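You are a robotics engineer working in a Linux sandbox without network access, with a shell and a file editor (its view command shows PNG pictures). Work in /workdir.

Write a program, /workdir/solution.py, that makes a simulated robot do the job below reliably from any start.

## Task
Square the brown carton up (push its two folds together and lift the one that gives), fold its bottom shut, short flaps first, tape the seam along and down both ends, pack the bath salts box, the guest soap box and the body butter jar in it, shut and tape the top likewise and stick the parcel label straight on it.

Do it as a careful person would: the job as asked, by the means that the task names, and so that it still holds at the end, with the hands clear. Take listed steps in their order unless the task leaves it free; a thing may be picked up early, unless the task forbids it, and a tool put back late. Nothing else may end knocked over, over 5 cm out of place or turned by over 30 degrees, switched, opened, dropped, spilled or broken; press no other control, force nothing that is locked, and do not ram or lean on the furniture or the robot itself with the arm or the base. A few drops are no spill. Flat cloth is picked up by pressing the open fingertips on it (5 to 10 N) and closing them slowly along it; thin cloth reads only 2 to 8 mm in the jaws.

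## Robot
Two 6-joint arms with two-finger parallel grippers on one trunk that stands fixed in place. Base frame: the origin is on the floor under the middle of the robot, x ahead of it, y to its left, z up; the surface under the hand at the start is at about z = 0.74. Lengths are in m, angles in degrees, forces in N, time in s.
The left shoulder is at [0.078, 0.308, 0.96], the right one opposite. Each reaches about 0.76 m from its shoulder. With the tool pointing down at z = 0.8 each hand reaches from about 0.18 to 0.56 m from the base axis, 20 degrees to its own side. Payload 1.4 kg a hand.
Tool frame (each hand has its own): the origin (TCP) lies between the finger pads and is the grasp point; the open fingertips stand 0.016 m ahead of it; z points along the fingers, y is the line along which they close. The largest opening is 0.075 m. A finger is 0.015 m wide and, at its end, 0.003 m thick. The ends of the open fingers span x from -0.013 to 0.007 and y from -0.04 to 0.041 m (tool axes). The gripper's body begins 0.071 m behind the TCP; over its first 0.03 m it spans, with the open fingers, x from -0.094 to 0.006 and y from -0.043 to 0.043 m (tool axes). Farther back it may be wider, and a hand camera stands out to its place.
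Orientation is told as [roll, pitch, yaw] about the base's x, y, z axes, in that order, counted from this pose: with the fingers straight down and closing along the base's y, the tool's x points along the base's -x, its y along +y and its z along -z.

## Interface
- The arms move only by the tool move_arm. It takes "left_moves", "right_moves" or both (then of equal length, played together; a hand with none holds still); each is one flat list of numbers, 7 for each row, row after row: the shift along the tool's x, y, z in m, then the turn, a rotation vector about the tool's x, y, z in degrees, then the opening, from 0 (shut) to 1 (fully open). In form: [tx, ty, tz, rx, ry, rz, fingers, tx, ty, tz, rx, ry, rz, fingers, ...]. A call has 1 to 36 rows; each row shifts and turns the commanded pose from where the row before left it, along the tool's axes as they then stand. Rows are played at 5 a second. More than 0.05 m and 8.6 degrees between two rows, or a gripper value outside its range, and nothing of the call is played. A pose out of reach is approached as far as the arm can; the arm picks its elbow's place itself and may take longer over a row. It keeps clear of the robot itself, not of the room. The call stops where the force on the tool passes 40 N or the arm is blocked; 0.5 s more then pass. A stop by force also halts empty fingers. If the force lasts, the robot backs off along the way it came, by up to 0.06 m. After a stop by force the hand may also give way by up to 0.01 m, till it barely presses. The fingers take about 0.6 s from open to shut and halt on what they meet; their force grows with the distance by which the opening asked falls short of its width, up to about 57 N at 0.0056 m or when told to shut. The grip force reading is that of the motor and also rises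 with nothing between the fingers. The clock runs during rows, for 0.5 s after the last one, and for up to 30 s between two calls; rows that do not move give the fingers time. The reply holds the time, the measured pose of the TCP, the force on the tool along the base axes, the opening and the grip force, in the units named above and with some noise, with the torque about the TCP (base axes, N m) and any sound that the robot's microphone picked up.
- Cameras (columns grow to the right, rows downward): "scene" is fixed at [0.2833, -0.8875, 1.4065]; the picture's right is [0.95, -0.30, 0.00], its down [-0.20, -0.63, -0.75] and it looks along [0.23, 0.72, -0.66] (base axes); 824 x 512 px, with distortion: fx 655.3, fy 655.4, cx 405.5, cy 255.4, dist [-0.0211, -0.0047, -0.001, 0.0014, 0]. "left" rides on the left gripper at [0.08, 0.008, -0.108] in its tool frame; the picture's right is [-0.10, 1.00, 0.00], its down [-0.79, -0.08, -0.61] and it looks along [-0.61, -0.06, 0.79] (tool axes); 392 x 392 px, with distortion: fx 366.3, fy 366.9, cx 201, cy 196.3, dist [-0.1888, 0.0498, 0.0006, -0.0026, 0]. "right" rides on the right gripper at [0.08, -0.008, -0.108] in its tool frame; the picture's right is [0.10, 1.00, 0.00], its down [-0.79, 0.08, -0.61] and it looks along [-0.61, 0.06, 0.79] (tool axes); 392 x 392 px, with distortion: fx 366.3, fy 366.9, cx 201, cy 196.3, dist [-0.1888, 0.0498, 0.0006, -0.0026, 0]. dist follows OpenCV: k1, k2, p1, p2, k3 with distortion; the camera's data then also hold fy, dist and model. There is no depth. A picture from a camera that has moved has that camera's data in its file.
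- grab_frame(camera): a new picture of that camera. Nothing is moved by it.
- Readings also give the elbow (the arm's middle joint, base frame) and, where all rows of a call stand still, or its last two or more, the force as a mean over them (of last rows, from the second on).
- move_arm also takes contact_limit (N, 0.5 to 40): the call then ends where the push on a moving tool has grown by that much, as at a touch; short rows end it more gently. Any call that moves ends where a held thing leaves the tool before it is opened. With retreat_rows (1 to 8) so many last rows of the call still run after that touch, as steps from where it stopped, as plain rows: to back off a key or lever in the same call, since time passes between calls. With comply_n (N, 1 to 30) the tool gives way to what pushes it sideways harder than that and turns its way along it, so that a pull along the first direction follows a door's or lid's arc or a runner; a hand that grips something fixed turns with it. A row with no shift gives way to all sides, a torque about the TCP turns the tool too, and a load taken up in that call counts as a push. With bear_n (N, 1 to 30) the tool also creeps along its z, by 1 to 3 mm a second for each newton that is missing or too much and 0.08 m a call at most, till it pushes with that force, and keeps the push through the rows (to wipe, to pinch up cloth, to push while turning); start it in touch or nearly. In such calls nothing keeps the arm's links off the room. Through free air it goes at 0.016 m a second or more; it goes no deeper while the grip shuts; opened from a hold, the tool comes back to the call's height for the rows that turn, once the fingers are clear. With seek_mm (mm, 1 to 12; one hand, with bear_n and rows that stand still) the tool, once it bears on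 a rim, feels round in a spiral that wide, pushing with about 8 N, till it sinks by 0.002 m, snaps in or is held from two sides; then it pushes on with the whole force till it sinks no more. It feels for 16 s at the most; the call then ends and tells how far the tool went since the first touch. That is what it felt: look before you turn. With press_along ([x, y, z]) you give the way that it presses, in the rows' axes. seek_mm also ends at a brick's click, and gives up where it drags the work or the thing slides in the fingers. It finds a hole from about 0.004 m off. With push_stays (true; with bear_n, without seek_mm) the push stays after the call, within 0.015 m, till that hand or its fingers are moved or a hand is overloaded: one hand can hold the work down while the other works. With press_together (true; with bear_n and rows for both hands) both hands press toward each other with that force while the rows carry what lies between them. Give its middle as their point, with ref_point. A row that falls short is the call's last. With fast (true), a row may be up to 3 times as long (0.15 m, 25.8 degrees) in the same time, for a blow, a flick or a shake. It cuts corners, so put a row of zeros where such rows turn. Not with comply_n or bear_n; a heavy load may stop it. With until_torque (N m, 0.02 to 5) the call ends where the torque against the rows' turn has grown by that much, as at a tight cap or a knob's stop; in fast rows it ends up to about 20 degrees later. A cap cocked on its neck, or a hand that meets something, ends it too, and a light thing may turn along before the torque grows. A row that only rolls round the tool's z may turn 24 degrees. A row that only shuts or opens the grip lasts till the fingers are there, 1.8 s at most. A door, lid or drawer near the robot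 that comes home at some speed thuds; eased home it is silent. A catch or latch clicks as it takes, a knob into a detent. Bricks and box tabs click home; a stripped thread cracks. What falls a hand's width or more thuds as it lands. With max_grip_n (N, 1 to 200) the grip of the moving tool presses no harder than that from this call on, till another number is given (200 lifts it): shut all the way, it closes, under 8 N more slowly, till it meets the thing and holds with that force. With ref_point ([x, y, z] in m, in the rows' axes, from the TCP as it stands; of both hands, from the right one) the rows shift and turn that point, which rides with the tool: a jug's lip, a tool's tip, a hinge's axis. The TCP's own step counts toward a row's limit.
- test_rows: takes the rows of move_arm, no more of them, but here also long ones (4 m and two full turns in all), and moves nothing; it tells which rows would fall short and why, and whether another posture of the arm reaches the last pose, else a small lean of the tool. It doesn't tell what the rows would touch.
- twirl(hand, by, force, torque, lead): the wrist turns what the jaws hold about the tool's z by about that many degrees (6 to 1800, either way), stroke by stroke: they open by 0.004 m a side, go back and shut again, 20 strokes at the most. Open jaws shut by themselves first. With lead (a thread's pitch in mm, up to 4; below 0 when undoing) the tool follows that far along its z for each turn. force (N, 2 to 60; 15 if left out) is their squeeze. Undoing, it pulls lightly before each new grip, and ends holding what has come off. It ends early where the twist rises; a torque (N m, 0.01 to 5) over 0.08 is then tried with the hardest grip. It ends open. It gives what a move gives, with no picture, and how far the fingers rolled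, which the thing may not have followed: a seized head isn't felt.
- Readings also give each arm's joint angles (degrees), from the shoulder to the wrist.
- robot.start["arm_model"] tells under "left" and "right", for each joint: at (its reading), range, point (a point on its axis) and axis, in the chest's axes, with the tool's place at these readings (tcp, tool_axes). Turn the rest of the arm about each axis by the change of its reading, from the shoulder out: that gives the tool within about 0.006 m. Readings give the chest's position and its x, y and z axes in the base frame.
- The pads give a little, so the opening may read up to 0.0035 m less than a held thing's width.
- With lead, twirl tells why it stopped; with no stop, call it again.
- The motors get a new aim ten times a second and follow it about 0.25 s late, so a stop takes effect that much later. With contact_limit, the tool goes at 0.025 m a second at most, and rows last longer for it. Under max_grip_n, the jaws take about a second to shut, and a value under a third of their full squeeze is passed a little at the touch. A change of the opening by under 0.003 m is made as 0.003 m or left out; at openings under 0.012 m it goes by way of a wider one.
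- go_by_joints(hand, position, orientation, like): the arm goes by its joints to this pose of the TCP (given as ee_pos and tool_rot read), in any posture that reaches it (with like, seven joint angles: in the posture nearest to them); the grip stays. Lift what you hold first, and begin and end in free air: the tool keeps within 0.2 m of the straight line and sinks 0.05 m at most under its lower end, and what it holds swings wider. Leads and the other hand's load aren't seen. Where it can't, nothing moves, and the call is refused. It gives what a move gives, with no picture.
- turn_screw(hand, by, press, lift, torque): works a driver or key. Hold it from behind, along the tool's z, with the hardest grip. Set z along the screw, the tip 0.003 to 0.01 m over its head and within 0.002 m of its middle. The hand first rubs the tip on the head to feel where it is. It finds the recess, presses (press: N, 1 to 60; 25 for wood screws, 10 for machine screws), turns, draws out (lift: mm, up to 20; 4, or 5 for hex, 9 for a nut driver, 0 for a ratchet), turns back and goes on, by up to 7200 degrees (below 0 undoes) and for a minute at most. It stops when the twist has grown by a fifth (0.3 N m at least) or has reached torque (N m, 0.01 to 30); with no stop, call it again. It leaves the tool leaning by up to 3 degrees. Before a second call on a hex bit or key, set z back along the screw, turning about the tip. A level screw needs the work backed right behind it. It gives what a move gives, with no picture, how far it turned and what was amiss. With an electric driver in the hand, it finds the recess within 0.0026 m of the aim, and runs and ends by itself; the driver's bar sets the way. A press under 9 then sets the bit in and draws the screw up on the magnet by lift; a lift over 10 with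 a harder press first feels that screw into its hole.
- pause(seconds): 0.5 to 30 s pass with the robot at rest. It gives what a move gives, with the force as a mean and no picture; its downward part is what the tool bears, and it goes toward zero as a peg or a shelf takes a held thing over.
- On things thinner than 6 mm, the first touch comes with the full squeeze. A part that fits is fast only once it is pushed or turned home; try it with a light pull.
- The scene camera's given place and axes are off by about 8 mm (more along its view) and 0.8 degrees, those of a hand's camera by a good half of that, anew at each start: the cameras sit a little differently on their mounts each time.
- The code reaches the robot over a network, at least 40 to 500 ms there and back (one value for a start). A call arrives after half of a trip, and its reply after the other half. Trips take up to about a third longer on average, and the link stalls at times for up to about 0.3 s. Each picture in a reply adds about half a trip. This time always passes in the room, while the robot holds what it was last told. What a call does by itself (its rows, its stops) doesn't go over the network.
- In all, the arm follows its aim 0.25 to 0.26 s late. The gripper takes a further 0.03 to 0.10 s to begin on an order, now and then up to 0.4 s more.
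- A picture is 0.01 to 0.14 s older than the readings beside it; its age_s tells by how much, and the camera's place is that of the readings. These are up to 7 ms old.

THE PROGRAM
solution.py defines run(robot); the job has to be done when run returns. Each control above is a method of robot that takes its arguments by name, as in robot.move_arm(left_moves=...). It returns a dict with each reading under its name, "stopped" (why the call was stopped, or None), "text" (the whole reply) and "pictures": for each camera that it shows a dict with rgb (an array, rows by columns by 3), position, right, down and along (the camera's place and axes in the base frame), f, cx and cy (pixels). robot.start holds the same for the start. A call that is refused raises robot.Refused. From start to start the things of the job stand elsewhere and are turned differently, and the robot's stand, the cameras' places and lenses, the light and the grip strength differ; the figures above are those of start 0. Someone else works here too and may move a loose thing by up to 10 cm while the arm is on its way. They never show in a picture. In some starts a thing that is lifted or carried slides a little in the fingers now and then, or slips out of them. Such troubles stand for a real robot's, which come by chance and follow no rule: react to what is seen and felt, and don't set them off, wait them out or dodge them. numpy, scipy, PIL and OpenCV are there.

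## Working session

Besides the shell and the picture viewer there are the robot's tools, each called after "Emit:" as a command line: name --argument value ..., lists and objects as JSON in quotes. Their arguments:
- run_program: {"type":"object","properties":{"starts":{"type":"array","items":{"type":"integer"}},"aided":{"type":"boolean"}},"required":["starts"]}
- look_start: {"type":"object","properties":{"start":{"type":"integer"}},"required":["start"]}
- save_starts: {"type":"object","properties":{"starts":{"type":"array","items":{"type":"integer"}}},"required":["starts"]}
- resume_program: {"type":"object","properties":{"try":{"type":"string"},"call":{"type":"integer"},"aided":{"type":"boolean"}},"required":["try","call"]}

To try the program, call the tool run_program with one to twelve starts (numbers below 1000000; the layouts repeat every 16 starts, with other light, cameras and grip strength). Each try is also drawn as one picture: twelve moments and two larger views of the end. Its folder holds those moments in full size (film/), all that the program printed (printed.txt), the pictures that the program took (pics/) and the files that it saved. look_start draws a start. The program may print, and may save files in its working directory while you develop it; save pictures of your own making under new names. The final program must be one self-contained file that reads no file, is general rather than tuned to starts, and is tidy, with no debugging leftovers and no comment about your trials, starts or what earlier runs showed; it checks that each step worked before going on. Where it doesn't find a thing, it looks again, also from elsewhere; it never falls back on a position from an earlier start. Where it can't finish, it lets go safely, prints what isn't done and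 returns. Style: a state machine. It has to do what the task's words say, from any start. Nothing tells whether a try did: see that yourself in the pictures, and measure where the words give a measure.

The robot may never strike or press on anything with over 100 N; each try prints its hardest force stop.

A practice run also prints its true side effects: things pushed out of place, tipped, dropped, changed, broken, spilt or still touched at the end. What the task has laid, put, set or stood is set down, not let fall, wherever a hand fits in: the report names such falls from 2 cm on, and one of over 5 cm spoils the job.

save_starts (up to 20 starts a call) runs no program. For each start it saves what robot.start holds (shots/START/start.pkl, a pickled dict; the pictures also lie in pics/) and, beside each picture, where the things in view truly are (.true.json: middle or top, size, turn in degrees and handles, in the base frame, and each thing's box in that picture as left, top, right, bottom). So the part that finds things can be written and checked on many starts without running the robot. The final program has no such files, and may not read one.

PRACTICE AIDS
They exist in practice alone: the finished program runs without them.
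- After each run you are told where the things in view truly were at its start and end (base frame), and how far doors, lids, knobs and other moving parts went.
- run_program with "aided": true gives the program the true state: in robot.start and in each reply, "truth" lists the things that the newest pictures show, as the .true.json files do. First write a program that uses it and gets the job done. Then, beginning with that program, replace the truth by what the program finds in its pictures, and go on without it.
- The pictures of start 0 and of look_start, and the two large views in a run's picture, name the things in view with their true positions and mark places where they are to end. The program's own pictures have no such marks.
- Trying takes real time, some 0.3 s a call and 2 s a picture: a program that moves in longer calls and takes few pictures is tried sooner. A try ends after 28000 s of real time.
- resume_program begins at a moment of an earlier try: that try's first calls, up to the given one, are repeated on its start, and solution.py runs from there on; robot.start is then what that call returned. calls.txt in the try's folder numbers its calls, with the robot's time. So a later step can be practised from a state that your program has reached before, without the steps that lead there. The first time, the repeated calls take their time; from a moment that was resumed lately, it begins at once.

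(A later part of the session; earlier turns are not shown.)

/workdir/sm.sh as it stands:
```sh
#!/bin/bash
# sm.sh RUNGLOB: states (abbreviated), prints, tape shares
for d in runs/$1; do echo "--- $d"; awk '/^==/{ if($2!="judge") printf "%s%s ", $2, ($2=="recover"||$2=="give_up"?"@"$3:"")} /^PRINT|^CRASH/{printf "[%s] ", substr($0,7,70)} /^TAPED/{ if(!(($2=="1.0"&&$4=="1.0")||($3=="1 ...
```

Emit:
run_program --starts '[69,70,71,72,73,74,76,77,78,91]' --aided true

```text
start 69: the program ran to its end; ended at 2029 s after 1106 calls; force stops 0; side effects: none; picture: runs/127_start69/film.png
truly, at the start (base frame, m): brown carton middle [0.511, -0.173, 0.742], turned -94.0 degrees; bath salts box middle [0.54, 0.1, 0.763], turned -90.0 degrees; brown carton inside top [0.466, -0.17, 0.828], turned -94.0 degrees; guest soap box middle [0.445, 0.142, 0.759], turned -90.0 degrees; body butter jar middle [0.445, 0.045, 0.764], turned -90.0 degrees; parcel label middle [0.684, 0.07, 0.815], turned -90.0 degrees; brown carton left bottom flap middle [0.424, -0.132, 0.749], turned to 0.0 degrees (shut 90.0, open 0.0); brown carton front bottom flap middle [0.417, -0.166, 0.742], turned to 0.0 degrees (shut 90.0, open 0.0); brown carton left wall middle [0.513, -0.138, 0.749], turned to 2.0 degrees (shut 90.0, open 0.0); brown carton back bottom flap middle [0.406, -0.336, 0.752], turned to 0.0 degrees (shut 90.0, open 0.0); brown carton right bottom flap middle [0.408, -0.371, 0.745], turned to -0.0 degrees (shut 90.0, open 0.0); brown carton back wall middle [0.5, -0.342, 0.752], turned to 178.0 degrees (shut 90.0, open 0.0); brown carton left top flap middle [0.603, -0.144, 0.749], turned to 0.0 degrees (shut 90.0, open 0.0); toiletries tray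 middle [0.49, 0.1, 0.745], turned -90.0 degrees; brown carton front top flap middle [0.605, -0.179, 0.742], turned to 0.0 degrees (shut 90.0, open 0.0); brown carton right wall middle [0.497, -0.377, 0.745], turned to 2.0 degrees (shut 90.0, open 0.0)
truly, at the end (base frame, m): brown carton middle [0.536, -0.184, 0.792], turned -88.0 degrees; parcel label middle [0.417, -0.185, 0.845], turned -180.0 degrees; brown carton right top flap middle [0.452, -0.265, 0.839], turned to 90.0 degrees (shut 90.0, open 0.0); brown carton right wall middle [0.453, -0.308, 0.792], turned to 90.2 degrees (shut 90.0, open 0.0); brown carton back top flap middle [0.406, -0.188, 0.843], turned to 90.2 degrees (shut 90.0, open 0.0); brown carton back wall middle [0.362, -0.189, 0.792], turned to 89.8 degrees (shut 90.0, open 0.0); brown carton front top flap middle [0.493, -0.185, 0.843], turned to 90.1 degrees (shut 90.0, open 0.0); brown carton left top flap middle [0.446, -0.108, 0.839], turned to 90.0 degrees (shut 90.0, open 0.0); blue tape gun middle [0.541, -0.57, 0.769], turned 1.0 degrees; brown carton left wall middle [0.445, -0.065, 0.792], turned to 90.2 degrees (shut 90.0, open 0.0); toiletries tray middle [0.489, 0.1, 0.745], turned -90.0 degrees
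truly, parts that move: brown carton left bottom flap turns from 90 (shut) to 0 (open) degrees: 0 at the start, 0 to 103.5 on the way, 89.7 at the end; brown carton front bottom flap turns from 90 (shut) to 0 (open) degrees: 0 at the start, -4.4 to 90.3 on the way, 90 at the end; brown carton left wall turns from 90 (shut) to 0 (open) degrees: 2 at the start, 2 to 135 on the way, 90.2 at the end; brown carton back bottom flap turns from 90 (shut) to 0 (open) degrees: 0 at the start, -10.3 to 90.3 on the way, 90 at the end; brown carton right bottom flap turns from 90 (shut) to 0 (open) degrees: -0 at the start, -0 to 108.4 on the way, 89.7 at the end; brown carton back wall turns from 90 (shut) to 0 (open) degrees: 178 at the start, 45 to 178 on the way, 89.8 at the end; brown carton left top flap turns from 90 (shut) to 0 (open) degrees: 0 at the start, 0 to 109.4 on the way, 90 at the end; brown carton front top flap turns from 90 (shut) to 0 (open) degrees: 0 at the start, -2.3 to 90.3 on the way, 90.1 at the end
pack: test drop

start 70: the program ran to its end; ended at 1696 s after 662 calls; force stops 0; side effects: none; picture: runs/127_start70/film.png
truly, at the start (base frame, m): brown carton middle [0.374, -0.185, 0.742], turned -92.0 degrees; bath salts box middle [0.44, 0.097, 0.763], turned -87.0 degrees; brown carton inside top [0.33, -0.183, 0.828], turned -92.0 degrees; guest soap box middle [0.343, 0.133, 0.759], turned -87.0 degrees; body butter jar middle [0.349, 0.036, 0.764], turned -87.0 degrees; parcel label middle [0.562, 0.106, 0.815], turned -91.0 degrees; brown carton left wall middle [0.375, -0.15, 0.749], turned to 2.0 degrees (shut 90.0, open 0.0); brown carton left bottom flap middle [0.285, -0.147, 0.749], turned to 0.0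 degrees (shut 90.0, open 0.0); brown carton front bottom flap middle [0.28, -0.182, 0.742], turned to 0.0 degrees (shut 90.0, open 0.0); brown carton left top flap middle [0.465, -0.152, 0.749], turned to 0.0 degrees (shut 90.0, open 0.0); brown carton front top flap middle [0.468, -0.187, 0.742], turned to 0.0 degrees (shut 90.0, open 0.0); brown carton back wall middle [0.369, -0.355, 0.752], turned to 178.0 degrees (shut 90.0, open 0.0); brown carton back bottom flap middle [0.276, -0.352, 0.752], turned to 0.0 degrees (shut 90.0, open 0.0); brown carton back top flap middle [0.463, -0.357, 0.752], turned to 0.0 degrees (shut 90.0, open 0.0); brown carton right wall middle [0.369, -0.39, 0.745], turned to 2.0 degrees (shut 90.0, open 0.0); brown carton right bottom flap middle [0.279, -0.387, 0.745], turned to -0.0 degrees (shut 90.0, open 0.0)
truly, at the end (base frame, m): brown carton middle [0.547, -0.201, 0.876], turned 87.0 degrees; brown carton inside top [0.461, -0.196, 0.921], turned 87.0 degrees; body butter jar middle [0.349, 0.036, 0.764], turned -87.0 degrees; parcel label middle [0.562, 0.106, 0.815], turned -91.0 degrees; brown carton right bottom flap middle [0.465, -0.117, 0.923], turned to 90.0 degrees (shut 90.0, open 0.0); brown carton back bottom flap middle [0.417, -0.193, 0.927], turned to 90.2 degrees (shut 90.0, open 0.0); brown carton right wall middle [0.467, -0.074, 0.876], turned to 89.8 degrees (shut 90.0, open 0.0); brown carton front bottom flap middle [0.504, -0.198, 0.927], turned to 90.2 degrees (shut 90.0, open 0.0); brown carton back wall middle [0.374, -0.191, 0.876], turned to 90.2 degrees (shut 90.0, open 0.0); brown carton left bottom flap middle [0.456, -0.274, 0.923], turned to 90.0 degrees (shut 90.0, open 0.0); brown carton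 left wall middle [0.454, -0.318, 0.876], turned to 89.8 degrees (shut 90.0, open 0.0); brown carton right top flap middle [0.467, -0.074, 0.787], turned to -0.2 degrees (shut 90.0, open 0.0); brown carton back top flap middle [0.376, -0.191, 0.783], turned to 2.5 degrees (shut 90.0, open 0.0); brown carton left top flap middle [0.454, -0.317, 0.787], turned to 0.8 degrees (shut 90.0, open 0.0); blue tape gun middle [0.702, -0.795, 0.767], turned -163.0 degrees; toiletries tray middle [0.39, 0.094, 0.745], turned -87.0 degrees
truly, parts that move: brown carton left wall turns from 90 (shut) to 0 (open) degrees: 2 at the start, 2 to 135 on the way, 89.8 at the end; brown carton left bottom flap turns from 90 (shut) to 0 (open) degrees: 0 at the start, -2.7 to 103.7 on the way, 90 at the end; brown carton front bottom flap turns from 90 (shut) to 0 (open) degrees: 0 at the start, -5 to 90.3 on the way, 90.2 at the end; brown carton left top flap turns from 90 (shut) to 0 (open) degrees: 0 at the start, -0.1 to 0.8 on the way, 0.8 at the end; brown carton front top flap turns from 90 (shut) to 0 (open) degrees: 0 at the start, -1.1 to 6.3 on the way, 1.8 at the end; brown carton back wall turns from 90 (shut) to 0 (open) degrees: 178 at the start, 45 to 178 on the way, 90.2 at the end; brown carton back bottom flap turns from 90 (shut) to 0 (open) degrees: 0 at the start, -5 to 90.3 on the way, 90.2 at the end; brown carton back top flap turns from 90 (shut) to 0 (open) degrees: 0 at the start, 0 to 16.8 on the way, 2.5 at the end
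tape: stopped in row 4 (right hand): the held thing left the tool; the commanded pose is now the
tape: stopped in row 30 (right hand): the held thing left the tool; the commanded pose is now th
tape: the gun is out of reach
tape: the gun is out of reach
tape: the gun is out of reach
tape: the gun is out of reach
tape: the gun is out of reach
tape: the gun is out of reach

start 71: the program ran to its end; ended at 2077 s after 1190 calls; force stops 1, the hardest at 40 N; side effects: none; picture: runs/127_start71/film.png
truly, at the start (base frame, m): brown carton middle [0.41, -0.155, 0.742], turned -90.0 degrees; bath salts box middle [0.416, 0.141, 0.763], turned -5.0 degrees; brown carton inside top [0.365, -0.155, 0.828], turned -90.0 degrees; guest soap box middle [0.366, 0.05, 0.759], turned -5.0 degrees; body butter jar middle [0.463, 0.042, 0.764], turned -5.0 degrees; parcel label middle [0.584, 0.07, 0.815], turned -90.0 degrees; toiletries tray middle [0.412, 0.091, 0.745], turned -5.0 degrees; brown carton back bottom flap middle [0.316, -0.325, 0.752], turned to 0.0 degrees (shut 90.0, open 0.0); brown carton front bottom flap middle [0.316, -0.155, 0.742], turned to 0.0 degrees (shut 90.0, open 0.0); brown carton left bottom flap middle [0.32, -0.12, 0.749], turned to 0.0 degrees (shut 90.0, open 0.0); brown carton back wall middle [0.41, -0.325, 0.752], turned to 178.0 degrees (shut 90.0, open 0.0); brown carton left wall middle [0.41, -0.12, 0.749], turned to 2.0 degrees (shut 90.0, open 0.0); brown carton right bottom flap middle [0.32, -0.36, 0.745], turned to -0.0 degrees (shut 90.0, open 0.0); brown carton right wall middle [0.41, -0.36, 0.745], turned to 2.0 degrees (shut 90.0, open 0.0); brown carton back top flap middle [0.504, -0.325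, 0.752], turned to 0.0 degrees (shut 90.0, open 0.0); brown carton front top flap middle [0.504, -0.155, 0.742], turned to 0.0 degrees (shut 90.0, open 0.0)
truly, at the end (base frame, m): brown carton middle [0.534, -0.203, 0.792], turned -89.0 degrees; parcel label middle [0.413, -0.205, 0.845], turned -179.0 degrees; brown carton right top flap middle [0.447, -0.284, 0.839], turned to 89.8 degrees (shut 90.0, open 0.0); brown carton right wall middle [0.449, -0.327, 0.792], turned to 89.1 degrees (shut 90.0, open 0.0); brown carton back top flap middle [0.403, -0.208, 0.843], turned to 90.0 degrees (shut 90.0, open 0.0); brown carton front top flap middle [0.49, -0.204, 0.843], turned to 90.1 degrees (shut 90.0, open 0.0); brown carton back wall middle [0.36, -0.208, 0.792], turned to 90.9 degrees (shut 90.0, open 0.0); brown carton left top flap middle [0.446, -0.127, 0.839], turned to 89.8 degrees (shut 90.0, open 0.0); blue tape gun middle [0.438, -0.573, 0.769], turned 0.0 degrees; brown carton left wall middle [0.445, -0.084, 0.792], turned to 89.1 degrees (shut 90.0, open 0.0); toiletries tray middle [0.419, 0.099, 0.745], turned -4.0 degrees; carton leaflet middle [0.72, -0.24, 0.873], turned -90.0 degrees
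truly, parts that move: brown carton back bottom flap turns from 90 (shut) to 0 (open) degrees: 0 at the start, -10.1 to 90.3 on the way, 90 at the end; brown carton front bottom flap turns from 90 (shut) to 0 (open) degrees: 0 at the start, -5.6 to 90.3 on the way, 90 at the end; brown carton left bottom flap turns from 90 (shut) to 0 (open) degrees: 0 at the start, -0.6 to 105.4 on the way, 89.7 at the end; brown carton back wall turns from 90 (shut) to 0 (open) degrees: 178 at the start, 45 to 178 on the way, 90.9 at the end; brown carton left wall turns from 90 (shut) to 0 (open) degrees: 2 at the start, 2 to 135 on the way, 89.1 at the end; brown carton right bottom flap turns from 90 (shut) to 0 (open) degrees: -0 at the start, -0 to 105.7 on the way, 89.7 at the end; brown carton right wall turns from 90 (shut) to 0 (open) degrees: 2 at the start, 2 to 135 on the way, 89.1 at the end; brown carton back top flap turns from 90 (shut) to 0 (open) degrees: 0 at the start, -3.5 to 90 on the way, 90 at the end
pack: test drop
short_flaps: the short flaps jam
far_flap: the long flap is not between the fingers
far_flap: stopped in row 4 (left hand): the force on the tool passed its limit at 40 N (the readings

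start 72: the program ran to its end; ended at 1796 s after 1099 calls; force stops 0; side effects: pc salts was dropped, not set down; bath salts box was let fall 22 cm into its place; picture: runs/127_start72/film.png
truly, at the start (base frame, m): brown carton middle [0.489, -0.187, 0.742], turned -89.0 degrees; bath salts box middle [0.554, 0.103, 0.763], turned -86.0 degrees; brown carton inside top [0.445, -0.187, 0.828], turned -89.0 degrees; guest soap box middle [0.457, 0.139, 0.759], turned -86.0 degrees; body butter jar middle [0.463, 0.042, 0.764], turned -86.0 degrees; parcel label middle [0.664, 0.054, 0.815], turned -90.0 degrees; brown carton left bottom flap middle [0.399, -0.153, 0.749], turned to 0.0 degrees (shut 90.0, open 0.0); brown carton front bottom flap middle [0.395, -0.188, 0.742], turned to 0.0 degrees (shut 90.0, open 0.0); brown carton left wall middle [0.488, -0.151, 0.749], turned to 2.0 degrees (shut 90.0, open 0.0); brown carton back bottom flap middle [0.398, -0.358, 0.752], turned to 0.0 degrees (shut 90.0, open 0.0); brown carton left top flap middle [0.578, -0.15, 0.749], turned to 0.0 degrees (shut 90.0, open 0.0); brown carton back wall middle [0.492, -0.356, 0.752], turned to 178.0 degrees (shut 90.0, open 0.0); brown carton front top flap middle [0.583, -0.185, 0.742], turned to 0.0 degrees (shut 90.0, open 0.0); toiletries tray middle [0.504, 0.1, 0.745], turned -86.0 degrees; brown carton back top flap middle [0.586, -0.355, 0.752], turned to 0.0 degrees (shut 90.0, open 0.0)
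truly, at the end (base frame, m): parcel label middle [0.664, 0.054, 0.815], turned -90.0 degrees; brown carton right top flap middle [0.495, -0.107, 0.883], turned to 0.0 degrees (shut 90.0, open 0.0); brown carton right wall middle [0.495, -0.107, 0.793], turned to 89.9 degrees (shut 90.0, open 0.0); brown carton front top flap middle [0.416, -0.234, 0.887], turned to -0.6 degrees (shut 90.0, open 0.0); toiletries tray middle [0.504, 0.1, 0.745], turned -86.0 degrees; brown carton back top flap middle [0.589, -0.223, 0.886], turned to 0.4 degrees (shut 90.0, open 0.0); brown carton back wall middle [0.589, -0.223, 0.792], turned to 90.1 degrees (shut 90.0, open 0.0); brown carton left top flap middle [0.511, -0.35, 0.883], turned to -0.0 degrees (shut 90.0, open 0.0); label feeder middle [0.69, 0.054, 0.777], turned -90.0 degrees; brown carton left wall middle [0.51, -0.35, 0.793], turned to 89.9 degrees (shut 90.0, open 0.0)
truly, parts that move: brown carton left bottom flap turns from 90 (shut) to 0 (open) degrees: 0 at the start, 0 to 103.5 on the way, 89.7 at the end; brown carton front bottom flap turns from 90 (shut) to 0 (open) degrees: 0 at the start, -2.8 to 90.3 on the way, 89.7 at the end; brown carton left wall turns from 90 (shut) to 0 (open) degrees: 2 at the start, 2 to 135 on the way, 89.9 at the end; brown carton back bottom flap turns from 90 (shut) to 0 (open) degrees: 0 at the start, -12.9 to 90.3 on the way, 89.7 at the end; brown carton left top flap turns from 90 (shut) to 0 (open) degrees: 0 at the start, 0 to 0 on the way, -0 at the end; brown carton back wall turns from 90 (shut) to 0 (open) degrees: 178 at the start, 45 to 178 on the way, 90.1 at the end; brown carton front top flap turns from 90 (shut) to 0 (open) degrees: 0 at the start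, -1.2 to 4.5 on the way, -0.6 at the end; brown carton back top flap turns from 90 (shut) to 0 (open) degrees: 0 at the start, -0.9 to 12.9 on the way, 0.4 at the end
tape: stopped in row 17 (right hand): the held thing left the tool; the commanded pose is now th
pack: test drop
pack: the salts was not found
pack: the salts was not found
pack: the salts was not found
pack: the salts was not found
pack: the salts was not found
pack: the salts was not found

start 73: the program ran to its end; ended at 1701 s after 1120 calls; force stops 1, the hardest at 46 N; side effects: pc balm was dropped, not set down; body butter jar was let fall 24 cm into its place; picture: runs/127_start73/film.png
truly, at the start (base frame, m): brown carton middle [0.407, -0.266, 0.742], turned -83.0 degrees; bath salts box middle [0.49, 0.0, 0.763], turned -90.0 degrees; brown carton inside top [0.363, -0.272, 0.828], turned -83.0 degrees; guest soap box middle [0.395, 0.042, 0.759], turned -90.0 degrees; body butter jar middle [0.395, -0.055, 0.764], turned -90.0 degrees; parcel label middle [0.618, 0.006, 0.815], turned -109.0 degrees; brown carton left bottom flap middle [0.314, -0.243, 0.749], turned to 0.0 degrees (shut 90.0, open 0.0); brown carton front bottom flap middle [0.314, -0.278, 0.742], turned to 0.0 degrees (shut 90.0, open 0.0); brown carton left wall middle [0.403, -0.232, 0.749], turned to 2.0 degrees (shut 90.0, open 0.0); brown carton back bottom flap middle [0.335, -0.447, 0.752], turned to 0.0 degrees (shut 90.0, open 0.0); brown carton back wall middle [0.428, -0.435, 0.752], turned to 178.0 degrees (shut 90.0, open 0.0); brown carton left top flap middle [0.492, -0.221, 0.749], turned to 0.0 degrees (shut 90.0, open 0.0); brown carton front top flap middle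 [0.5, -0.255, 0.742], turned to 0.0 degrees (shut 90.0, open 0.0); brown carton back top flap middle [0.521, -0.423, 0.752], turned to 0.0 degrees (shut 90.0, open 0.0); toiletries tray middle [0.44, 0.0, 0.745], turned -90.0 degrees; blue tape gun middle [0.467, -0.641, 0.769], turned 17.0 degrees
truly, at the end (base frame, m): brown carton middle [0.377, -0.379, 0.792], turned 91.0 degrees; bath salts box middle [0.399, -0.322, 0.773], turned -88.0 degrees; guest soap box middle [0.425, -0.425, 0.762], turned 86.0 degrees; body butter jar middle [0.47, -0.282, 0.767], turned -144.0 degrees; parcel label middle [0.618, 0.006, 0.815], turned -109.0 degrees; brown carton front top flap middle [0.376, -0.379, 0.886], turned to -1.2 degrees (shut 90.0, open 0.0); brown carton right top flap middle [0.461, -0.255, 0.882], turned to -1.4 degrees (shut 90.0, open 0.0); brown carton left top flap middle [0.466, -0.499, 0.882], turned to -0.0 degrees (shut 90.0, open 0.0); brown carton back top flap middle [0.55, -0.376, 0.886], turned to 0.5 degrees (shut 90.0, open 0.0); brown carton right wall middle [0.461, -0.256, 0.792], turned to 90.1 degrees (shut 90.0, open 0.0); brown carton left wall middle [0.466, -0.499, 0.792], turned to 90.1 degrees (shut 90.0, open 0.0); brown carton front bottom flap middle [0.42, -0.378, 0.742], turned to 90.0 degrees (shut 90.0, open 0.0); brown carton back wall middle [0.55, -0.376, 0.793], turned to 89.9 degrees (shut 90.0, open 0.0); brown carton right bottom flap middle [0.462, -0.299, 0.745], turned to 89.7 degrees (shut 90.0, open 0.0); brown carton left bottom flap middle [0.465, -0.456, 0.745], turned to 89.7 degrees (shut 90.0, open 0.0); brown carton back bottom flap middle [0.507, -0.377, 0.742], turned to 90.0 degrees (shut 90.0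, open 0.0)
truly, parts that move: brown carton left bottom flap turns from 90 (shut) to 0 (open) degrees: 0 at the start, 0 to 102.2 on the way, 89.7 at the end; brown carton front bottom flap turns from 90 (shut) to 0 (open) degrees: 0 at the start, -1.8 to 90.3 on the way, 90 at the end; brown carton left wall turns from 90 (shut) to 0 (open) degrees: 2 at the start, 2 to 135 on the way, 90.1 at the end; brown carton back bottom flap turns from 90 (shut) to 0 (open) degrees: 0 at the start, -10.2 to 90.1 on the way, 90 at the end; brown carton back wall turns from 90 (shut) to 0 (open) degrees: 178 at the start, 45 to 178 on the way, 89.9 at the end; brown carton left top flap turns from 90 (shut) to 0 (open) degrees: 0 at the start, 0 to 0 on the way, -0 at the end; brown carton front top flap turns from 90 (shut) to 0 (open) degrees: 0 at the start, -1.3 to 3.6 on the way, -1.2 at the end; brown carton back top flap turns from 90 (shut) to 0 (open) degrees: 0 at the start, -0.7 to 3.1 on the way, 0.5 at the end
pack: test drop
pack: stopped in row 3 (right hand): the force on the tool passed its limit at 46 N (the reading
pack: the salts was not found
pack: the salts was not found
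pack: the salts was not found
pack: the salts was not found
Not done: shutting and taping the top, putting the tape gun back, sticking the label on, packing the

start 74: the program ran to its end; ended at 1701 s after 1024 calls; force stops 0; side effects: pc soap was dropped, not set down; bath salts box was let fall 3 cm into its place; guest soap box was let fall 24 cm into its place; picture: runs/127_start74/film.png
truly, at the start (base frame, m): brown carton middle [0.408, -0.124, 0.742], turned -81.0 degrees; bath salts box middle [0.49, 0.15, 0.763], turned -90.0 degrees; brown carton inside top [0.364, -0.131, 0.829], turned -81.0 degrees; guest soap box middle [0.395, 0.192, 0.759], turned -90.0 degrees; body butter jar middle [0.395, 0.095, 0.764], turned -90.0 degrees; parcel label middle [0.63, 0.137, 0.815], turned -90.0 degrees; brown carton left bottom flap middle [0.314, -0.104, 0.749], turned to 0.1 degrees (shut 90.0, open 0.0); brown carton front bottom flap middle [0.316, -0.139, 0.742], turned to -0.0 degrees (shut 90.0, open 0.0); toiletries tray middle [0.44, 0.15, 0.745], turned -90.0 degrees; brown carton left wall middle [0.403, -0.089, 0.749], turned to 2.0 degrees (shut 90.0, open 0.0); brown carton back bottom flap middle [0.343, -0.307, 0.752], turned to 0.1 degrees (shut 90.0, open 0.0); brown carton left top flap middle [0.491, -0.075, 0.749], turned to 0.1 degrees (shut 90.0, open 0.0); brown carton front top flap middle [0.501, -0.109, 0.742], turned to -0.0 degrees (shut 90.0, open 0.0); brown carton back wall middle [0.436, -0.292, 0.752], turned to 178.0 degrees (shut 90.0, open 0.0); brown carton right bottom flap middle [0.353, -0.341, 0.745], turned to -0.1 degrees (shut 90.0, open 0.0); brown carton right wall middle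 [0.442, -0.327, 0.745], turned to 2.0 degrees (shut 90.0, open 0.0)
truly, at the end (base frame, m): brown carton middle [0.364, -0.336, 0.792], turned 92.0 degrees; bath salts box middle [0.413, -0.279, 0.766], turned 92.0 degrees; brown carton inside top [0.451, -0.333, 0.748], turned 92.0 degrees; guest soap box middle [0.478, -0.326, 0.761], turned -78.0 degrees; body butter jar middle [0.418, -0.376, 0.767], turned 63.0 degrees; parcel label middle [0.63, 0.137, 0.815], turned -90.0 degrees; brown carton front top flap middle [0.364, -0.336, 0.886], turned to -0.4 degrees (shut 90.0, open 0.0); brown carton left top flap middle [0.456, -0.454, 0.882], turned to 0.1 degrees (shut 90.0, open 0.0); brown carton back top flap middle [0.539, -0.329, 0.886], turned to -0.9 degrees (shut 90.0, open 0.0); brown carton right top flap middle [0.447, -0.21, 0.882], turned to -1.4 degrees (shut 90.0, open 0.0); brown carton left wall middle [0.456, -0.455, 0.792], turned to 89.9 degrees (shut 90.0, open 0.0); brown carton front bottom flap middle [0.408, -0.334, 0.742], turned to 90.0 degrees (shut 90.0, open 0.0); brown carton left bottom flap middle [0.454, -0.411, 0.745], turned to 89.7 degrees (shut 90.0, open 0.0); brown carton back wall middle [0.538, -0.33, 0.792], turned to 90.1 degrees (shut 90.0, open 0.0); brown carton right wall middle [0.447, -0.211, 0.792], turned to 89.9 degrees (shut 90.0, open 0.0); brown carton back bottom flap middle [0.495, -0.331, 0.742], turned to 90.0 degrees (shut 90.0, open 0.0)
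truly, parts that move: brown carton left bottom flap turns from 90 (shut) to 0 (open) degrees: 0.1 at the start, -2.1 to 101 on the way, 89.7 at the end; brown carton front bottom flap turns from 90 (shut) to 0 (open) degrees: -0 at the start, -2.6 to 90.3 on the way, 90 at the end; brown carton left wall turns from 90 (shut) to 0 (open) degrees: 2 at the start, 2 to 135 on the way, 89.9 at the end; brown carton back bottom flap turns from 90 (shut) to 0 (open) degrees: 0.1 at the start, -9.9 to 90.3 on the way, 90 at the end; brown carton left top flap turns from 90 (shut) to 0 (open) degrees: 0.1 at the start, 0.1 to 0.1 on the way, 0.1 at the end; brown carton front top flap turns from 90 (shut) to 0 (open) degrees: -0 at the start, -0.9 to 5.2 on the way, -0.4 at the end; brown carton back wall turns from 90 (shut) to 0 (open) degrees: 178 at the start, 45 to 178 on the way, 90.1 at the end; brown carton right bottom flap turns from 90 (shut) to 0 (open) degrees: -0.1 at the start, -0.1 to 106.7 on the way, 89.7 at the end
pack: test drop
pack: the salts was not found
pack: the salts was not found
pack: the salts was not found
Not done: shutting and taping the top, putting the tape gun back, sticking the label on, packing the

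start 76: the program ran to its end; ended at 2272 s after 1227 calls; force stops 0; side effects: none; picture: runs/127_start76/film.png
truly, at the start (base frame, m): brown carton middle [0.433, -0.267, 0.742], turned -82.0 degrees; bath salts box middle [0.49, 0.0, 0.763], turned -90.0 degrees; brown carton inside top [0.389, -0.274, 0.828], turned -82.0 degrees; guest soap box middle [0.395, 0.042, 0.759], turned -90.0 degrees; body butter jar middle [0.395, -0.055, 0.764], turned -90.0 degrees; parcel label middle [0.601, -0.024, 0.815], turned -92.0 degrees; brown carton left bottom flap middle [0.339, -0.246, 0.749], turned to 0.0 degrees (shut 90.0, open 0.0); brown carton front bottom flap middle [0.34, -0.281, 0.742], turned to 0.0 degrees (shut 90.0, open 0.0); brown carton left wall middle [0.428, -0.233, 0.749], turned to 2.0 degrees (shut 90.0, open 0.0); brown carton back bottom flap middle [0.365, -0.449, 0.752], turned to 0.0 degrees (shut 90.0, open 0.0); brown carton back wall middle [0.458, -0.436, 0.752], turned to 178.0 degrees (shut 90.0, open 0.0); brown carton left top flap middle [0.517, -0.22, 0.749], turned to 0.0 degrees (shut 90.0, open 0.0); brown carton front top flap middle [0.526, -0.254, 0.742], turned to 0.0 degrees (shut 90.0, open 0.0); brown carton back top flap middle [0.55, -0.422, 0.752], turned to 0.0 degrees (shut 90.0, open 0.0); toiletries tray middle [0.44, 0.0, 0.745], turned -90.0 degrees
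truly, at the end (base frame, m): brown carton middle [0.544, -0.28, 0.792], turned -89.0 degrees; parcel label middle [0.419, -0.283, 0.845], turned 179.0 degrees; brown carton right top flap middle [0.459, -0.359, 0.839], turned to 89.9 degrees (shut 90.0, open 0.0); brown carton back top flap middle [0.413, -0.281, 0.843], turned to 90.2 degrees (shut 90.0, open 0.0); brown carton front top flap middle [0.501, -0.28, 0.843], turned to 90.1 degrees (shut 90.0, open 0.0); brown carton right wall middle [0.459, -0.402, 0.792], turned to 90.3 degrees (shut 90.0, open 0.0); brown carton back wall middle [0.37, -0.281, 0.792], turned to 89.7 degrees (shut 90.0, open 0.0); brown carton left top flap middle [0.455, -0.202, 0.839], turned to 89.9 degrees (shut 90.0, open 0.0); brown carton left wall middle [0.455, -0.159, 0.792], turned to 90.3 degrees (shut 90.0, open 0.0); blue tape gun middle [0.478, -0.702, 0.769], turned 25.0 degrees; carton leaflet middle [0.775, -0.345, 0.873], turned -88.0 degrees
truly, parts that move: brown carton left bottom flap turns from 90 (shut) to 0 (open) degrees: 0 at the start, 0 to 105.4 on the way, 89.7 at the end; brown carton front bottom flap turns from 90 (shut) to 0 (open) degrees: 0 at the start, -2.9 to 90.3 on the way, 90 at the end; brown carton left wall turns from 90 (shut) to 0 (open) degrees: 2 at the start, 2 to 135 on the way, 90.3 at the end; brown carton back bottom flap turns from 90 (shut) to 0 (open) degrees: 0 at the start, -5.1 to 90.3 on the way, 90 at the end; brown carton back wall turns from 90 (shut) to 0 (open) degrees: 178 at the start, 45 to 178 on the way, 89.7 at the end; brown carton left top flap turns from 90 (shut) to 0 (open) degrees: 0 at the start, 0 to 110.3 on the way, 89.9 at the end; brown carton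 front top flap turns from 90 (shut) to 0 (open) degrees: 0 at the start, -2.2 to 90.3 on the way, 90.1 at the end; brown carton back top flap turns from 90 (shut) to 0 (open) degrees: 0 at the start, -2.2 to 90.3 on the way, 90.2 at the end
pack: test drop
pack: the soap is not between the fingers
pack: the soap is not between the fingers
pack: the soap is not between the fingers
pack: the soap is not between the fingers
pack: the salts is not between the fingers

start 77: the program ran to its end; ended at 2288 s after 1164 calls; force stops 0; side effects: none; picture: runs/127_start77/film.png
truly, at the start (base frame, m): bath salts box middle [0.559, -0.007, 0.763], turned -87.0 degrees; brown carton inside top [0.494, -0.288, 0.828], turned -82.0 degrees; guest soap box middle [0.462, 0.031, 0.759], turned -87.0 degrees; body butter jar middle [0.466, -0.066, 0.764], turned -87.0 degrees; parcel label middle [0.676, -0.039, 0.815], turned -87.0 degrees; brown carton left bottom flap middle [0.444, -0.259, 0.749], turned to 0.0 degrees (shut 90.0, open 0.0); brown carton front bottom flap middle [0.445, -0.295, 0.742], turned to 0.0 degrees (shut 90.0, open 0.0); brown carton left wall middle [0.533, -0.247, 0.749], turned to 2.0 degrees (shut 90.0, open 0.0); brown carton back bottom flap middle [0.469, -0.463, 0.752], turned to 0.0 degrees (shut 90.0, open 0.0); brown carton right bottom flap middle [0.478, -0.497, 0.745], turned to -0.0 degrees (shut 90.0, open 0.0); brown carton back wall middle [0.562, -0.45, 0.752], turned to 178.0 degrees (shut 90.0, open 0.0); brown carton left top flap middle [0.622, -0.234, 0.749], turned to 0.0 degrees (shut 90.0, open 0.0)
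truly, at the end (base frame, m): brown carton middle [0.571, -0.297, 0.792], turned -93.0 degrees; parcel label middle [0.452, -0.292, 0.845], turned 177.0 degrees; brown carton back top flap middle [0.441, -0.29, 0.843], turned to 90.0 degrees (shut 90.0, open 0.0); brown carton right top flap middle [0.481, -0.371, 0.839], turned to 89.7 degrees (shut 90.0, open 0.0); brown carton back wall middle [0.398, -0.287, 0.792], turned to 89.8 degrees (shut 90.0, open 0.0); brown carton right wall middle [0.478, -0.414, 0.792], turned to 90.2 degrees (shut 90.0, open 0.0); brown carton front top flap middle [0.528, -0.295, 0.843], turned to 89.9 degrees (shut 90.0, open 0.0); brown carton left top flap middle [0.488, -0.214, 0.839], turned to 89.7 degrees (shut 90.0, open 0.0); brown carton left wall middle [0.491, -0.171, 0.792], turned to 90.2 degrees (shut 90.0, open 0.0); blue tape gun middle [0.536, -0.667, 0.769], turned -24.0 degrees
truly, parts that move: brown carton left bottom flap turns from 90 (shut) to 0 (open) degrees: 0 at the start, 0 to 101.8 on the way, 89.7 at the end; brown carton front bottom flap turns from 90 (shut) to 0 (open) degrees: 0 at the start, -2.3 to 90.3 on the way, 90 at the end; brown carton left wall turns from 90 (shut) to 0 (open) degrees: 2 at the start, 2 to 135 on the way, 90.2 at the end; brown carton back bottom flap turns from 90 (shut) to 0 (open) degrees: 0 at the start, -2.1 to 90.3 on the way, 90 at the end; brown carton right bottom flap turns from 90 (shut) to 0 (open) degrees: -0 at the start, -0 to 111.3 on the way, 89.7 at the end; brown carton back wall turns from 90 (shut) to 0 (open) degrees: 178 at the start, 45 to 178 on the way, 89.8 at the end; brown carton left top flap turns from 90 (shut) to 0 (open) degrees: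 0 at the start, 0 to 112.9 on the way, 89.7 at the end; brown carton right wall turns from 90 (shut) to 0 (open) degrees: 2 at the start, 2 to 135 on the way, 90.2 at the end
pack: test drop
pack: stopped in row 4 (left hand): the held thing left the tool; the commanded pose is now the

start 78: the program ran to its end; ended at 1654 s after 849 calls; force stops 0; side effects: none; picture: runs/127_start78/film.png
truly, at the start (base frame, m): brown carton middle [0.51, -0.205, 0.742], turned -90.0 degrees; bath salts box middle [0.54, 0.05, 0.763], turned -90.0 degrees; brown carton inside top [0.465, -0.205, 0.828], turned -90.0 degrees; guest soap box middle [0.445, 0.092, 0.759], turned -90.0 degrees; body butter jar middle [0.445, -0.005, 0.764], turned -90.0 degrees; parcel label middle [0.684, 0.02, 0.815], turned -90.0 degrees; brown carton left bottom flap middle [0.42, -0.17, 0.749], turned to 0.0 degrees (shut 90.0, open 0.0); brown carton front bottom flap middle [0.416, -0.205, 0.742], turned to 0.0 degrees (shut 90.0, open 0.0); brown carton left wall middle [0.51, -0.17, 0.749], turned to 2.0 degrees (shut 90.0, open 0.0); brown carton back bottom flap middle [0.416, -0.375, 0.752], turned to 0.0 degrees (shut 90.0, open 0.0); brown carton back wall middle [0.51, -0.375, 0.752], turned to 178.0 degrees (shut 90.0, open 0.0); toiletries tray middle [0.49, 0.05, 0.745], turned -90.0 degrees; brown carton left top flap middle [0.6, -0.17, 0.749], turned to 0.0 degrees (shut 90.0, open 0.0); brown carton front top flap middle [0.604, -0.205, 0.742], turned to 0.0 degrees (shut 90.0, open 0.0); brown carton back top flap middle [0.604, -0.375, 0.752], turned to 0.0 degrees (shut 90.0, open 0.0)
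truly, at the end (base frame, m): brown carton middle [0.374, -0.334, 0.792], turned 89.0 degrees; bath salts box middle [0.45, -0.109, 0.766], turned 164.0 degrees; guest soap box middle [0.425, -0.291, 0.762], turned -90.0 degrees; body butter jar middle [0.426, -0.377, 0.767], turned 145.0 degrees; parcel label middle [0.684, 0.02, 0.815], turned -90.0 degrees; brown carton front top flap middle [0.375, -0.334, 0.886], turned to 0.2 degrees (shut 90.0, open 0.0); brown carton left top flap middle [0.46, -0.456, 0.882], turned to 0.0 degrees (shut 90.0, open 0.0); brown carton back top flap middle [0.548, -0.335, 0.886], turned to 0.6 degrees (shut 90.0, open 0.0); brown carton right top flap middle [0.462, -0.213, 0.882], turned to -0.0 degrees (shut 90.0, open 0.0); brown carton left wall middle [0.46, -0.456, 0.792], turned to 89.9 degrees (shut 90.0, open 0.0); brown carton left bottom flap middle [0.461, -0.413, 0.745], turned to 89.8 degrees (shut 90.0, open 0.0); brown carton back wall middle [0.548, -0.335, 0.792], turned to 90.1 degrees (shut 90.0, open 0.0); brown carton right wall middle [0.463, -0.213, 0.792], turned to 89.9 degrees (shut 90.0, open 0.0); brown carton back bottom flap middle [0.505, -0.335, 0.742], turned to 90.0 degrees (shut 90.0, open 0.0); brown carton right bottom flap middle [0.462, -0.256, 0.745], turned to 89.8 degrees (shut 90.0, open 0.0); blue tape gun middle [0.436, -0.621, 0.769], turned 13.0 degrees
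truly, parts that move: brown carton left bottom flap turns from 90 (shut) to 0 (open) degrees: 0 at the start, -0.8 to 110.5 on the way, 89.8 at the end; brown carton front bottom flap turns from 90 (shut) to 0 (open) degrees: 0 at the start, -1.7 to 90.3 on the way, 90 at the end; brown carton left wall turns from 90 (shut) to 0 (open) degrees: 2 at the start, 2 to 135 on the way, 89.9 at the end; brown carton back bottom flap turns from 90 (shut) to 0 (open) degrees: 0 at the start, -10.9 to 90.3 on the way, 90 at the end; brown carton back wall turns from 90 (shut) to 0 (open) degrees: 178 at the start, 45 to 178 on the way, 90.1 at the end; brown carton left top flap turns from 90 (shut) to 0 (open) degrees: 0 at the start, 0 to 0 on the way, 0 at the end; brown carton front top flap turns from 90 (shut) to 0 (open) degrees: 0 at the start, -0.9 to 4.5 on the way, 0.2 at the end; brown carton back top flap turns from 90 (shut) to 0 (open) degrees: 0 at the start, -1.2 to 8.6 on the way, 0.6 at the end
pack: test drop
Not done: shutting and taping the top, putting the tape gun back, sticking the label on, packing the

start 91: the program ran to its end; ended at 2475 s after 1201 calls; force stops 0; side effects: none; picture: runs/127_start91/film.png
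truly, at the start (base frame, m): brown carton middle [0.496, -0.181, 0.742], turned -87.0 degrees; bath salts box middle [0.504, 0.071, 0.763], turned -165.0 degrees; brown carton inside top [0.451, -0.183, 0.828], turned -87.0 degrees; guest soap box middle [0.52, 0.173, 0.759], turned -165.0 degrees; body butter jar middle [0.426, 0.149, 0.764], turned -165.0 degrees; parcel label middle [0.678, 0.088, 0.815], turned -78.0 degrees; brown carton left bottom flap middle [0.404, -0.15, 0.749], turned to 0.0 degrees (shut 90.0, open 0.0); brown carton front bottom flap middle [0.402, -0.186, 0.742], turned to 0.0 degrees (shut 90.0, open 0.0); brown carton back bottom flap middle [0.411, -0.355, 0.752], turned to 0.0 degrees (shut 90.0, open 0.0); brown carton left wall middle [0.494, -0.146, 0.749], turned to 2.0 degrees (shut 90.0, open 0.0); brown carton back wall middle [0.505, -0.35, 0.752], turned to 178.0 degrees (shut 90.0, open 0.0); brown carton left top flap middle [0.583, -0.141, 0.749], turned to 0.0 degrees (shut 90.0, open 0.0); brown carton front top flap middle [0.589, -0.175, 0.742], turned to 0.0 degrees (shut 90.0, open 0.0)
truly, at the end (base frame, m): brown carton middle [0.55, -0.19, 0.792], turned -88.0 degrees; parcel label middle [0.425, -0.198, 0.845], turned -178.0 degrees; brown carton right top flap middle [0.466, -0.272, 0.839], turned to 89.7 degrees (shut 90.0, open 0.0); brown carton right wall middle [0.468, -0.315, 0.792], turned to 89.9 degrees (shut 90.0, open 0.0); brown carton back top flap middle [0.42, -0.195, 0.843], turned to 89.8 degrees (shut 90.0, open 0.0); brown carton back wall middle [0.377, -0.197, 0.792], turned to 90.1 degrees (shut 90.0, open 0.0); brown carton front top flap middle [0.507, -0.192, 0.843], turned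 to 90.0 degrees (shut 90.0, open 0.0); brown carton left top flap middle [0.461, -0.115, 0.839], turned to 89.7 degrees (shut 90.0, open 0.0); blue tape gun middle [0.508, -0.583, 0.769], turned -2.0 degrees; brown carton left wall middle [0.459, -0.072, 0.792], turned to 89.9 degrees (shut 90.0, open 0.0); toiletries tray middle [0.492, 0.121, 0.745], turned -165.0 degrees
truly, parts that move: brown carton left bottom flap turns from 90 (shut) to 0 (open) degrees: 0 at the start, -0.8 to 107.6 on the way, 89.7 at the end; brown carton front bottom flap turns from 90 (shut) to 0 (open) degrees: 0 at the start, -3.6 to 90.3 on the way, 90 at the end; brown carton back bottom flap turns from 90 (shut) to 0 (open) degrees: 0 at the start, -8.8 to 90.3 on the way, 90 at the end; brown carton left wall turns from 90 (shut) to 0 (open) degrees: 2 at the start, 2 to 135 on the way, 89.9 at the end; brown carton back wall turns from 90 (shut) to 0 (open) degrees: 178 at the start, 45 to 178 on the way, 90.1 at the end; brown carton left top flap turns from 90 (shut) to 0 (open) degrees: 0 at the start, -1.4 to 115.5 on the way, 89.7 at the end; brown carton front top flap turns from 90 (shut) to 0 (open) degrees: 0 at the start, -1.5 to 90.3 on the way, 90 at the end; brown carton back top flap turns from 90 (shut) to 0 (open) degrees: 0 at the start, -2.6 to 89.8 on the way, 89.8 at the end
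pack: stopped in row 4 (left hand): the held thing left the tool; the commanded pose is now the 
pack: the soap has been moved
pack: the soap is not between the fingers
pack: test drop
```

```bash
cd /workdir; ./sm.sh "127*" | cut -c1-330 | sed 's/stopped in row//g; s/the held thing left the tool; the//g'; grep -H "^DROP" runs/127*/log.txt | cut -c6-; n=$(grep -n "^PRINT tape: stopped" runs/127_start70/log.txt | head -1 | cut -d: -f1); sed -n $((n-12)),$((n+75))p runs/127_start70/log.txt | grep -v "^   roller" | sed 's/ legs.*z8[0-9]* / /' | cut -c1-150
```

```text
--- runs/127_start69
survey square stand FLAPS tape TAPE turn_over PACK6 pack [pack: test drop] recover@594 pack pack pack shift FLAPS TAPE return_gun return_gun label press_label check_label finish END label(-3,-32,2) yaw-2.0 tilt0(2,2)
--- runs/127_start70
survey square stand FLAPS tape TAPE [tape:  4 (right hand): ] recover@411 tape [tape:  30 (right hand): the held thing left the tool; th] recover@467 tape [tape: the gun is out of reach] recover@505 tape [tape: the gun is out of reach] recover@539 tape [tape: the gun i
--- runs/127_start71
survey square stand FLAPS tape TAPE turn_over PACK6 [pack: test drop] recover@574 pack pack shift short_flaps [short_flaps: the short flaps jam] recover@662 spread short_flaps far_flap [far_flap: the long flap is not between the fingers] recover@749 far_flap [far_flap:  4 (left hand): the force on the tool passed i
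--- runs/127_start72
survey square stand FLAPS tape TAPE [tape:  17 (right hand): the held thing left the tool; th] recover@443 turn_over PACK6 pack [pack: test drop] recover@617 pack [pack: the salts was not found] recover@705 pack [pack: the salts was not found] recover@784 pack [pack: the salts was not found] recover@862 pack [pack:
--- runs/127_start73
survey square stand FLAPS TAPE turn_over pack [pack: test drop] recover@477 pack pack pack pack [pack:  3 (right hand): the force on the tool passed its ] recover@593 pack pack pack [pack: the salts was not found] recover@718 pack [pack: the salts was not found] recover@797 pack [pack: the salts was not found] reco
--- runs/127_start74
survey square stand FLAPS TAPE turn_over pack pack pack pack [pack: test drop] recover@525 pack pack pack pack shift pack [pack: the salts was not found] recover@751 pack [pack: the salts was not found] recover@829 pack shift pack pack [pack: the salts was not found] recover@957 pack pack pack pack give_up@1021 [Not done: shutti
--- runs/127_start76
survey square stand shift FLAPS tape TAPE turn_over pack pack pack [pack: test drop] recover@546 pack [pack: the soap is not between the fingers] recover@597 pack [pack: the soap is not between the fingers] recover@618 pack [pack: the soap is not between the fingers] recover@639 pack [pack: the soap is not between the fingers] r
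--- runs/127_start77
survey square stand FLAPS tape TAPE turn_over pack pack pack [pack: test drop] recover@517 pack pack pack [pack:  4 (left hand):  ] recover@586 pack pack pack shift FLAPS tape {1.0 0.54 0.33} TAPE return_gun return_gun label press_label check_label finish END label(2,-32,2) yaw0.0 t
--- runs/127_start78
survey square stand FLAPS tape TAPE turn_over PACK6 [pack: test drop] recover@584 pack shift pack shift pack pack pack pack pack pack give_up@845 [Not done: shutting and taping the top, putting the tape gun back, stic] finish END label(-358,217,-28) yaw-89.0 tilt0(-29,-27)
--- runs/127_start91
survey square stand shift FLAPS tape TAPE turn_over pack pack pack [pack:  4 (left hand):  ] recover@549 pack pack [pack: the soap has been moved] recover@596 pack [pack: the soap is not between the fingers] recover@620 pack [pack: test drop] recover@644 pack pack pack pack pack shi
127_start69/log.txt:DROP salts (548,51,978) 5 16
127_start71/log.txt:DROP salts (445,20,937) 5 19
127_start72/log.txt:DROP salts (507,-197,1012) 24 27
127_start73/log.txt:DROP jar (440,-194,1024) 15 26
127_start74/log.txt:DROP soap (465,-113,1010) 14 22
127_start76/log.txt:DROP soap (507,40,969) 5 18
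127_start77/log.txt:DROP soap (532,-154,1020) 11 16
127_start78/log.txt:DROP salts (506,-58,1021) 15 28
127_start91/log.txt:DROP soap (468,-1,1034) 9 16
#398 L(461,-108,998)e(-3,1,-2)f(2,0,2)w75 
#399 L(461,-109,990)e(-2,0,-3)f(1,-1,2)w75 
#400 L(461,-109,984)e(-2,0,-2)f(0,-1,2)w75 
#401 L(461,-108,975)e(-2,1,-2)f(-6,4,-2)w75 
#402 L(462,-108,964)e(0,-1,-1)f(-2,2,1)w75 
#403 L(458,-106,951)e(-4,-1,-2)f(-9,6,-3)w75 
#404 L(455,-103,933)e(-3,-3,1)f(6,-4,8)w75 
#405 L(459,-103,928)e(3,-9,17)f(-7,8,15)w75 
#406 L(458,-101,925)e(7,-17,28)f(-1,4,24)w75 
HELD legs(466,-189,-92,91)(90,90,90,90) 131 0.64 miss(0,1,0,2)(0,0,0,0)
INHAND 0.1 1 0.73
#410 R(465,-516,987)e(-1,-22,14)f(0,1,0)w0 stopped in row 4 (right hand): the held thing left the tool; the commanded pose is now the measured one
PRINT tape: stopped in row 4 (right hand): the held thing left the tool; the commanded pose is now the measured one
== recover 411 t=844
#412 L(459,-103,932)e(0,0,1)f(2,0,8)w75 
#413 L(465,-76,1070)e(4,-2,-4)f(5,-1,1)w75 
#414 R(465,-512,994)e(0,3,6)f(0,1,-3)w0 
#415 R(464,-512,992)e(-1,0,-1)f(2,-3,1)w0 
#416 R(428,-527,1070)e(1,-4,-1)f(2,1,-3)w0 
== judge 416 t=854
#418 R(352,-183,1150)e(4,-1,4)f(0,-1,-3)w75 
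#420 L(385,-34,1126)e(1,0,-4)f(8,-3,2)w75 
CARTON legs(463,-188,-92,90)(90,90,90,90) 294 0.7 miss(0,2,0,0)(0,0,0,0)
#425 R(374,-370,980)e(-2,2,0)f(0,2,3)w75 
#428 R(411,-418,997)e(-1,2,0)f(1,0,2)w75 
TAPED 0.54 1.0 0.0
== tape 430 t=884
#431 R(348,-501,1005)e(1,1,2)f(0,-1,-2)w75 
SEE gun 2 (-133,-40,57) [0.23 0.42] miss(11,115,-26) tilt176
#435 R(321,-539,1037)e(-2,0,-2)f(0,2,-1)w75 
SEE gun 3 (-198,21,36) [0.28 0.  ] miss(-54,176,-47) tilt176
#439 R(343,-493,1019)e(0,1,2)f(0,-4,-2)w75 
SEE gun 2 (-120,-46,62) [0.2  0.47] miss(24,108,-21) tilt176
#443 R(366,-504,1042)e(-1,4,2)f(1,-4,1)w75 
SEE gun 2 (75,-373,28) [0.15 0.  ] miss(220,-219,-55) tilt176
#447 R(512,-392,1051)e(-4,8,-1)f(-5,3,-2)w75 
SEE gun 0 (103,-213,126) [0.11 0.83] miss(248,-59,43) tilt176
#451 R(446,-344,1056)e(3,-4,0)f(4,-2,3)w75 
SEE gun 2 (-128,-87,47) [0.3 0. ] miss(16,68,-37) tilt176
#455 R(413,-424,1034)e(5,2,0)f(-3,2,-3)w75 
SEE gun 1 (-144,-151,83) [0.75 0.61] miss(1,3,0) tilt176
move_gun 1 0 0 (-28,0,-178) (509,-452,-120)
#459 L(370,378,1007)e(6,-4,-1)f(5,1,3)w75 
#460 R(302,-643,798)e(-1,5,2)f(0,0,2)w52 
#462 R(302,-647,795)e(-1,1,-1)f(-4,6,2)w52 
#463 R(301,-646,745)e(-1,2,-1)f(-1,1,4)w52 
#464 R(302,-647,745)e(-1,1,-1)f(2,-5,7)w22 
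gunwidth 0.0218
#465 R(303,-652,803)e(0,-3,-3)f(1,0,-8)w22 
#466 R(587,-568,959)e(8,-6,30)f(0,1,0)w0 heard: thud | stopped in row 30 (right hand): the held thing left the tool; the commanded pose is now the mea
PRINT tape: stopped in row 30 (right hand): the held thing left the tool; the commanded pose is now the measured one
== recover 467 t=1035
#468 R(593,-571,986)e(5,-2,26)f(0,0,-4)w0 
#469 R(593,-570,985)e(0,0,0)f(0,0,-1)w0 
#470 R(556,-565,1068)e(1,-1,3)f(0,1,-3)w0 
== judge 470 t=1041
#472 R(421,-222,1159)e(2,6,1)f(0,0,-3)w75 
#474 L(377,51,1152)e(-1,0,-4)f(5,2,2)w75 
CARTON legs(463,-189,-92,90)(90,90,90,90) 314 0.72 miss(0,1,0,1)(0,0,0,0)
#479 R(395,-361,1003)e(-3,-1,-1)f(4,0,2)w75 
#482 R(384,-344,1030)e(1,-1,-3)f(-4,5,-2)w75 
#483 R(404,-421,1068)e(-3,0,-4)f(-3,6,-2)w75 
TAPED 0.54 1.0 0.0
== tape 485 t=1070
#486 R(430,-416,1068)e(-1,2,-2)f(2,-4,3)w75 
SEE gun 0 (-115,-143,31) [0.14 0.5 ] miss(-335,67,-67) tilt176
#490 R(472,-392,988)e(-1,3,2)f(-4,4,-2)w75 
SEE gun 3 (1,282,-277) [0.27 0.  ] miss(-218,493,-16) tilt176
#494 R(458,-365,1053)e(9,-1,3)f(1,0,-2)w75 
SEE gun 3 (-135,400,-206) [0.42 0.22] miss(-354,611,56) tilt176
#498 R(488,-493,1065)e(1,-2,1)f(-5,5,-5)w75 
SEE gun 1 (218,-202,-259) [0.85 0.97] miss(-2,9,2) tilt176
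SEE gun 1 (0,0,0) [0.88 0.97] miss(-2,9,2) tilt176
PRINT tape: the gun is out of reach
== recover 505 t=1137
== judge 505 t=1137
#506 R(370,-190,1144)e(1,2,-3)f(2,0,1)w75 
#507 L(373,16,1158)e(-8,1,0)f(1,1,-2)w75 
CARTON legs(463,-188,-92,90)(90,90,90,90) 287 0.73 miss(0,2,0,0)(0,0,0,0)
#512 R(382,-375,978)e(-3,2,-1)f(2,0,2)w75 
#515 R(348,-361,1025)e(-1,0,-3)f(0,1,2)w75 
#516 R(345,-421,1050)e(0,0,-4)f(0,-1,0)w75 
TAPED 0.54 1.0 0.0
== tape 518 t=1177
SEE gun 1 (4,-6,-2) [0.27 0.83] miss(2,2,0) tilt176
SEE gun 1 (4,-7,-2) [0.27 0.83] miss(2,2,0) tilt176
SEE gun 1 (4,-7,-2) [0.27 0.83] miss(2,2,0) tilt176
SEE gun 1 (4,-10,-4) [0.26 0.83] miss(2,-1,-2) tilt176
```

```bash
cd /workdir && for f in runs/1[12]*/log.txt; do awk -v f=$f '/^move_gun/{m=$0; n=0} /^== /{if(m!="" && m !~ /^move_gun 0/) print f, m, res; m=""; res=""} /^PRINT/{res=substr($0,7,60)}' $f; done | sed 's/runs\///; s/\/log.txt//'; n=$(grep -n "^PRINT tape: stopped" runs/127_start72/log.txt | head -1 | cut -d: -f1); sed -n $((n-5)),$((n+1))p runs/127_start72/log.txt | sed 's/ legs.*z8[0-9]* / /' | cut -c1-150;  grep "^SEE gun" runs/127_start72/log.txt | head -5
```

```text
127_start70 move_gun 1 0 0 (-28,0,-178) (509,-452,-120) tape: stopped in row 30 (right hand): the held thing left th
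#439 R(498,-244,1097)e(21,5,39)f(-3,-1,3)w22 heard: rip
   roller (-47,-2,11) true(-46,-4,14) lean 22 pitch 2 age 0 10.3
#440 R(498,-308,1155)e(3,-1,6)f(-2,-1,-9)w22 heard: snap
#441 L(493,-62,1012)e(4,1,-2)f(3,-2,-1)w75 
#442 R(517,-568,1009)e(104,23,193)f(0,0,0)w0 heard: thud | stopped in row 17 (right hand): the held thing left the tool; the commanded pose is now the
PRINT tape: stopped in row 17 (right hand): the held thing left the tool; the commanded pose is now the measured one
== recover 443 t=814
SEE gun 0 (0,0,0) [0.96 1.  ] miss(1,0,1) tilt0
SEE gun 0 (-1,6,-1) [0.87 0.78] miss(0,2,0) tilt0
SEE gun 0 (3,5,-1) [0.97 0.66] miss(-1,1,0) tilt0
```

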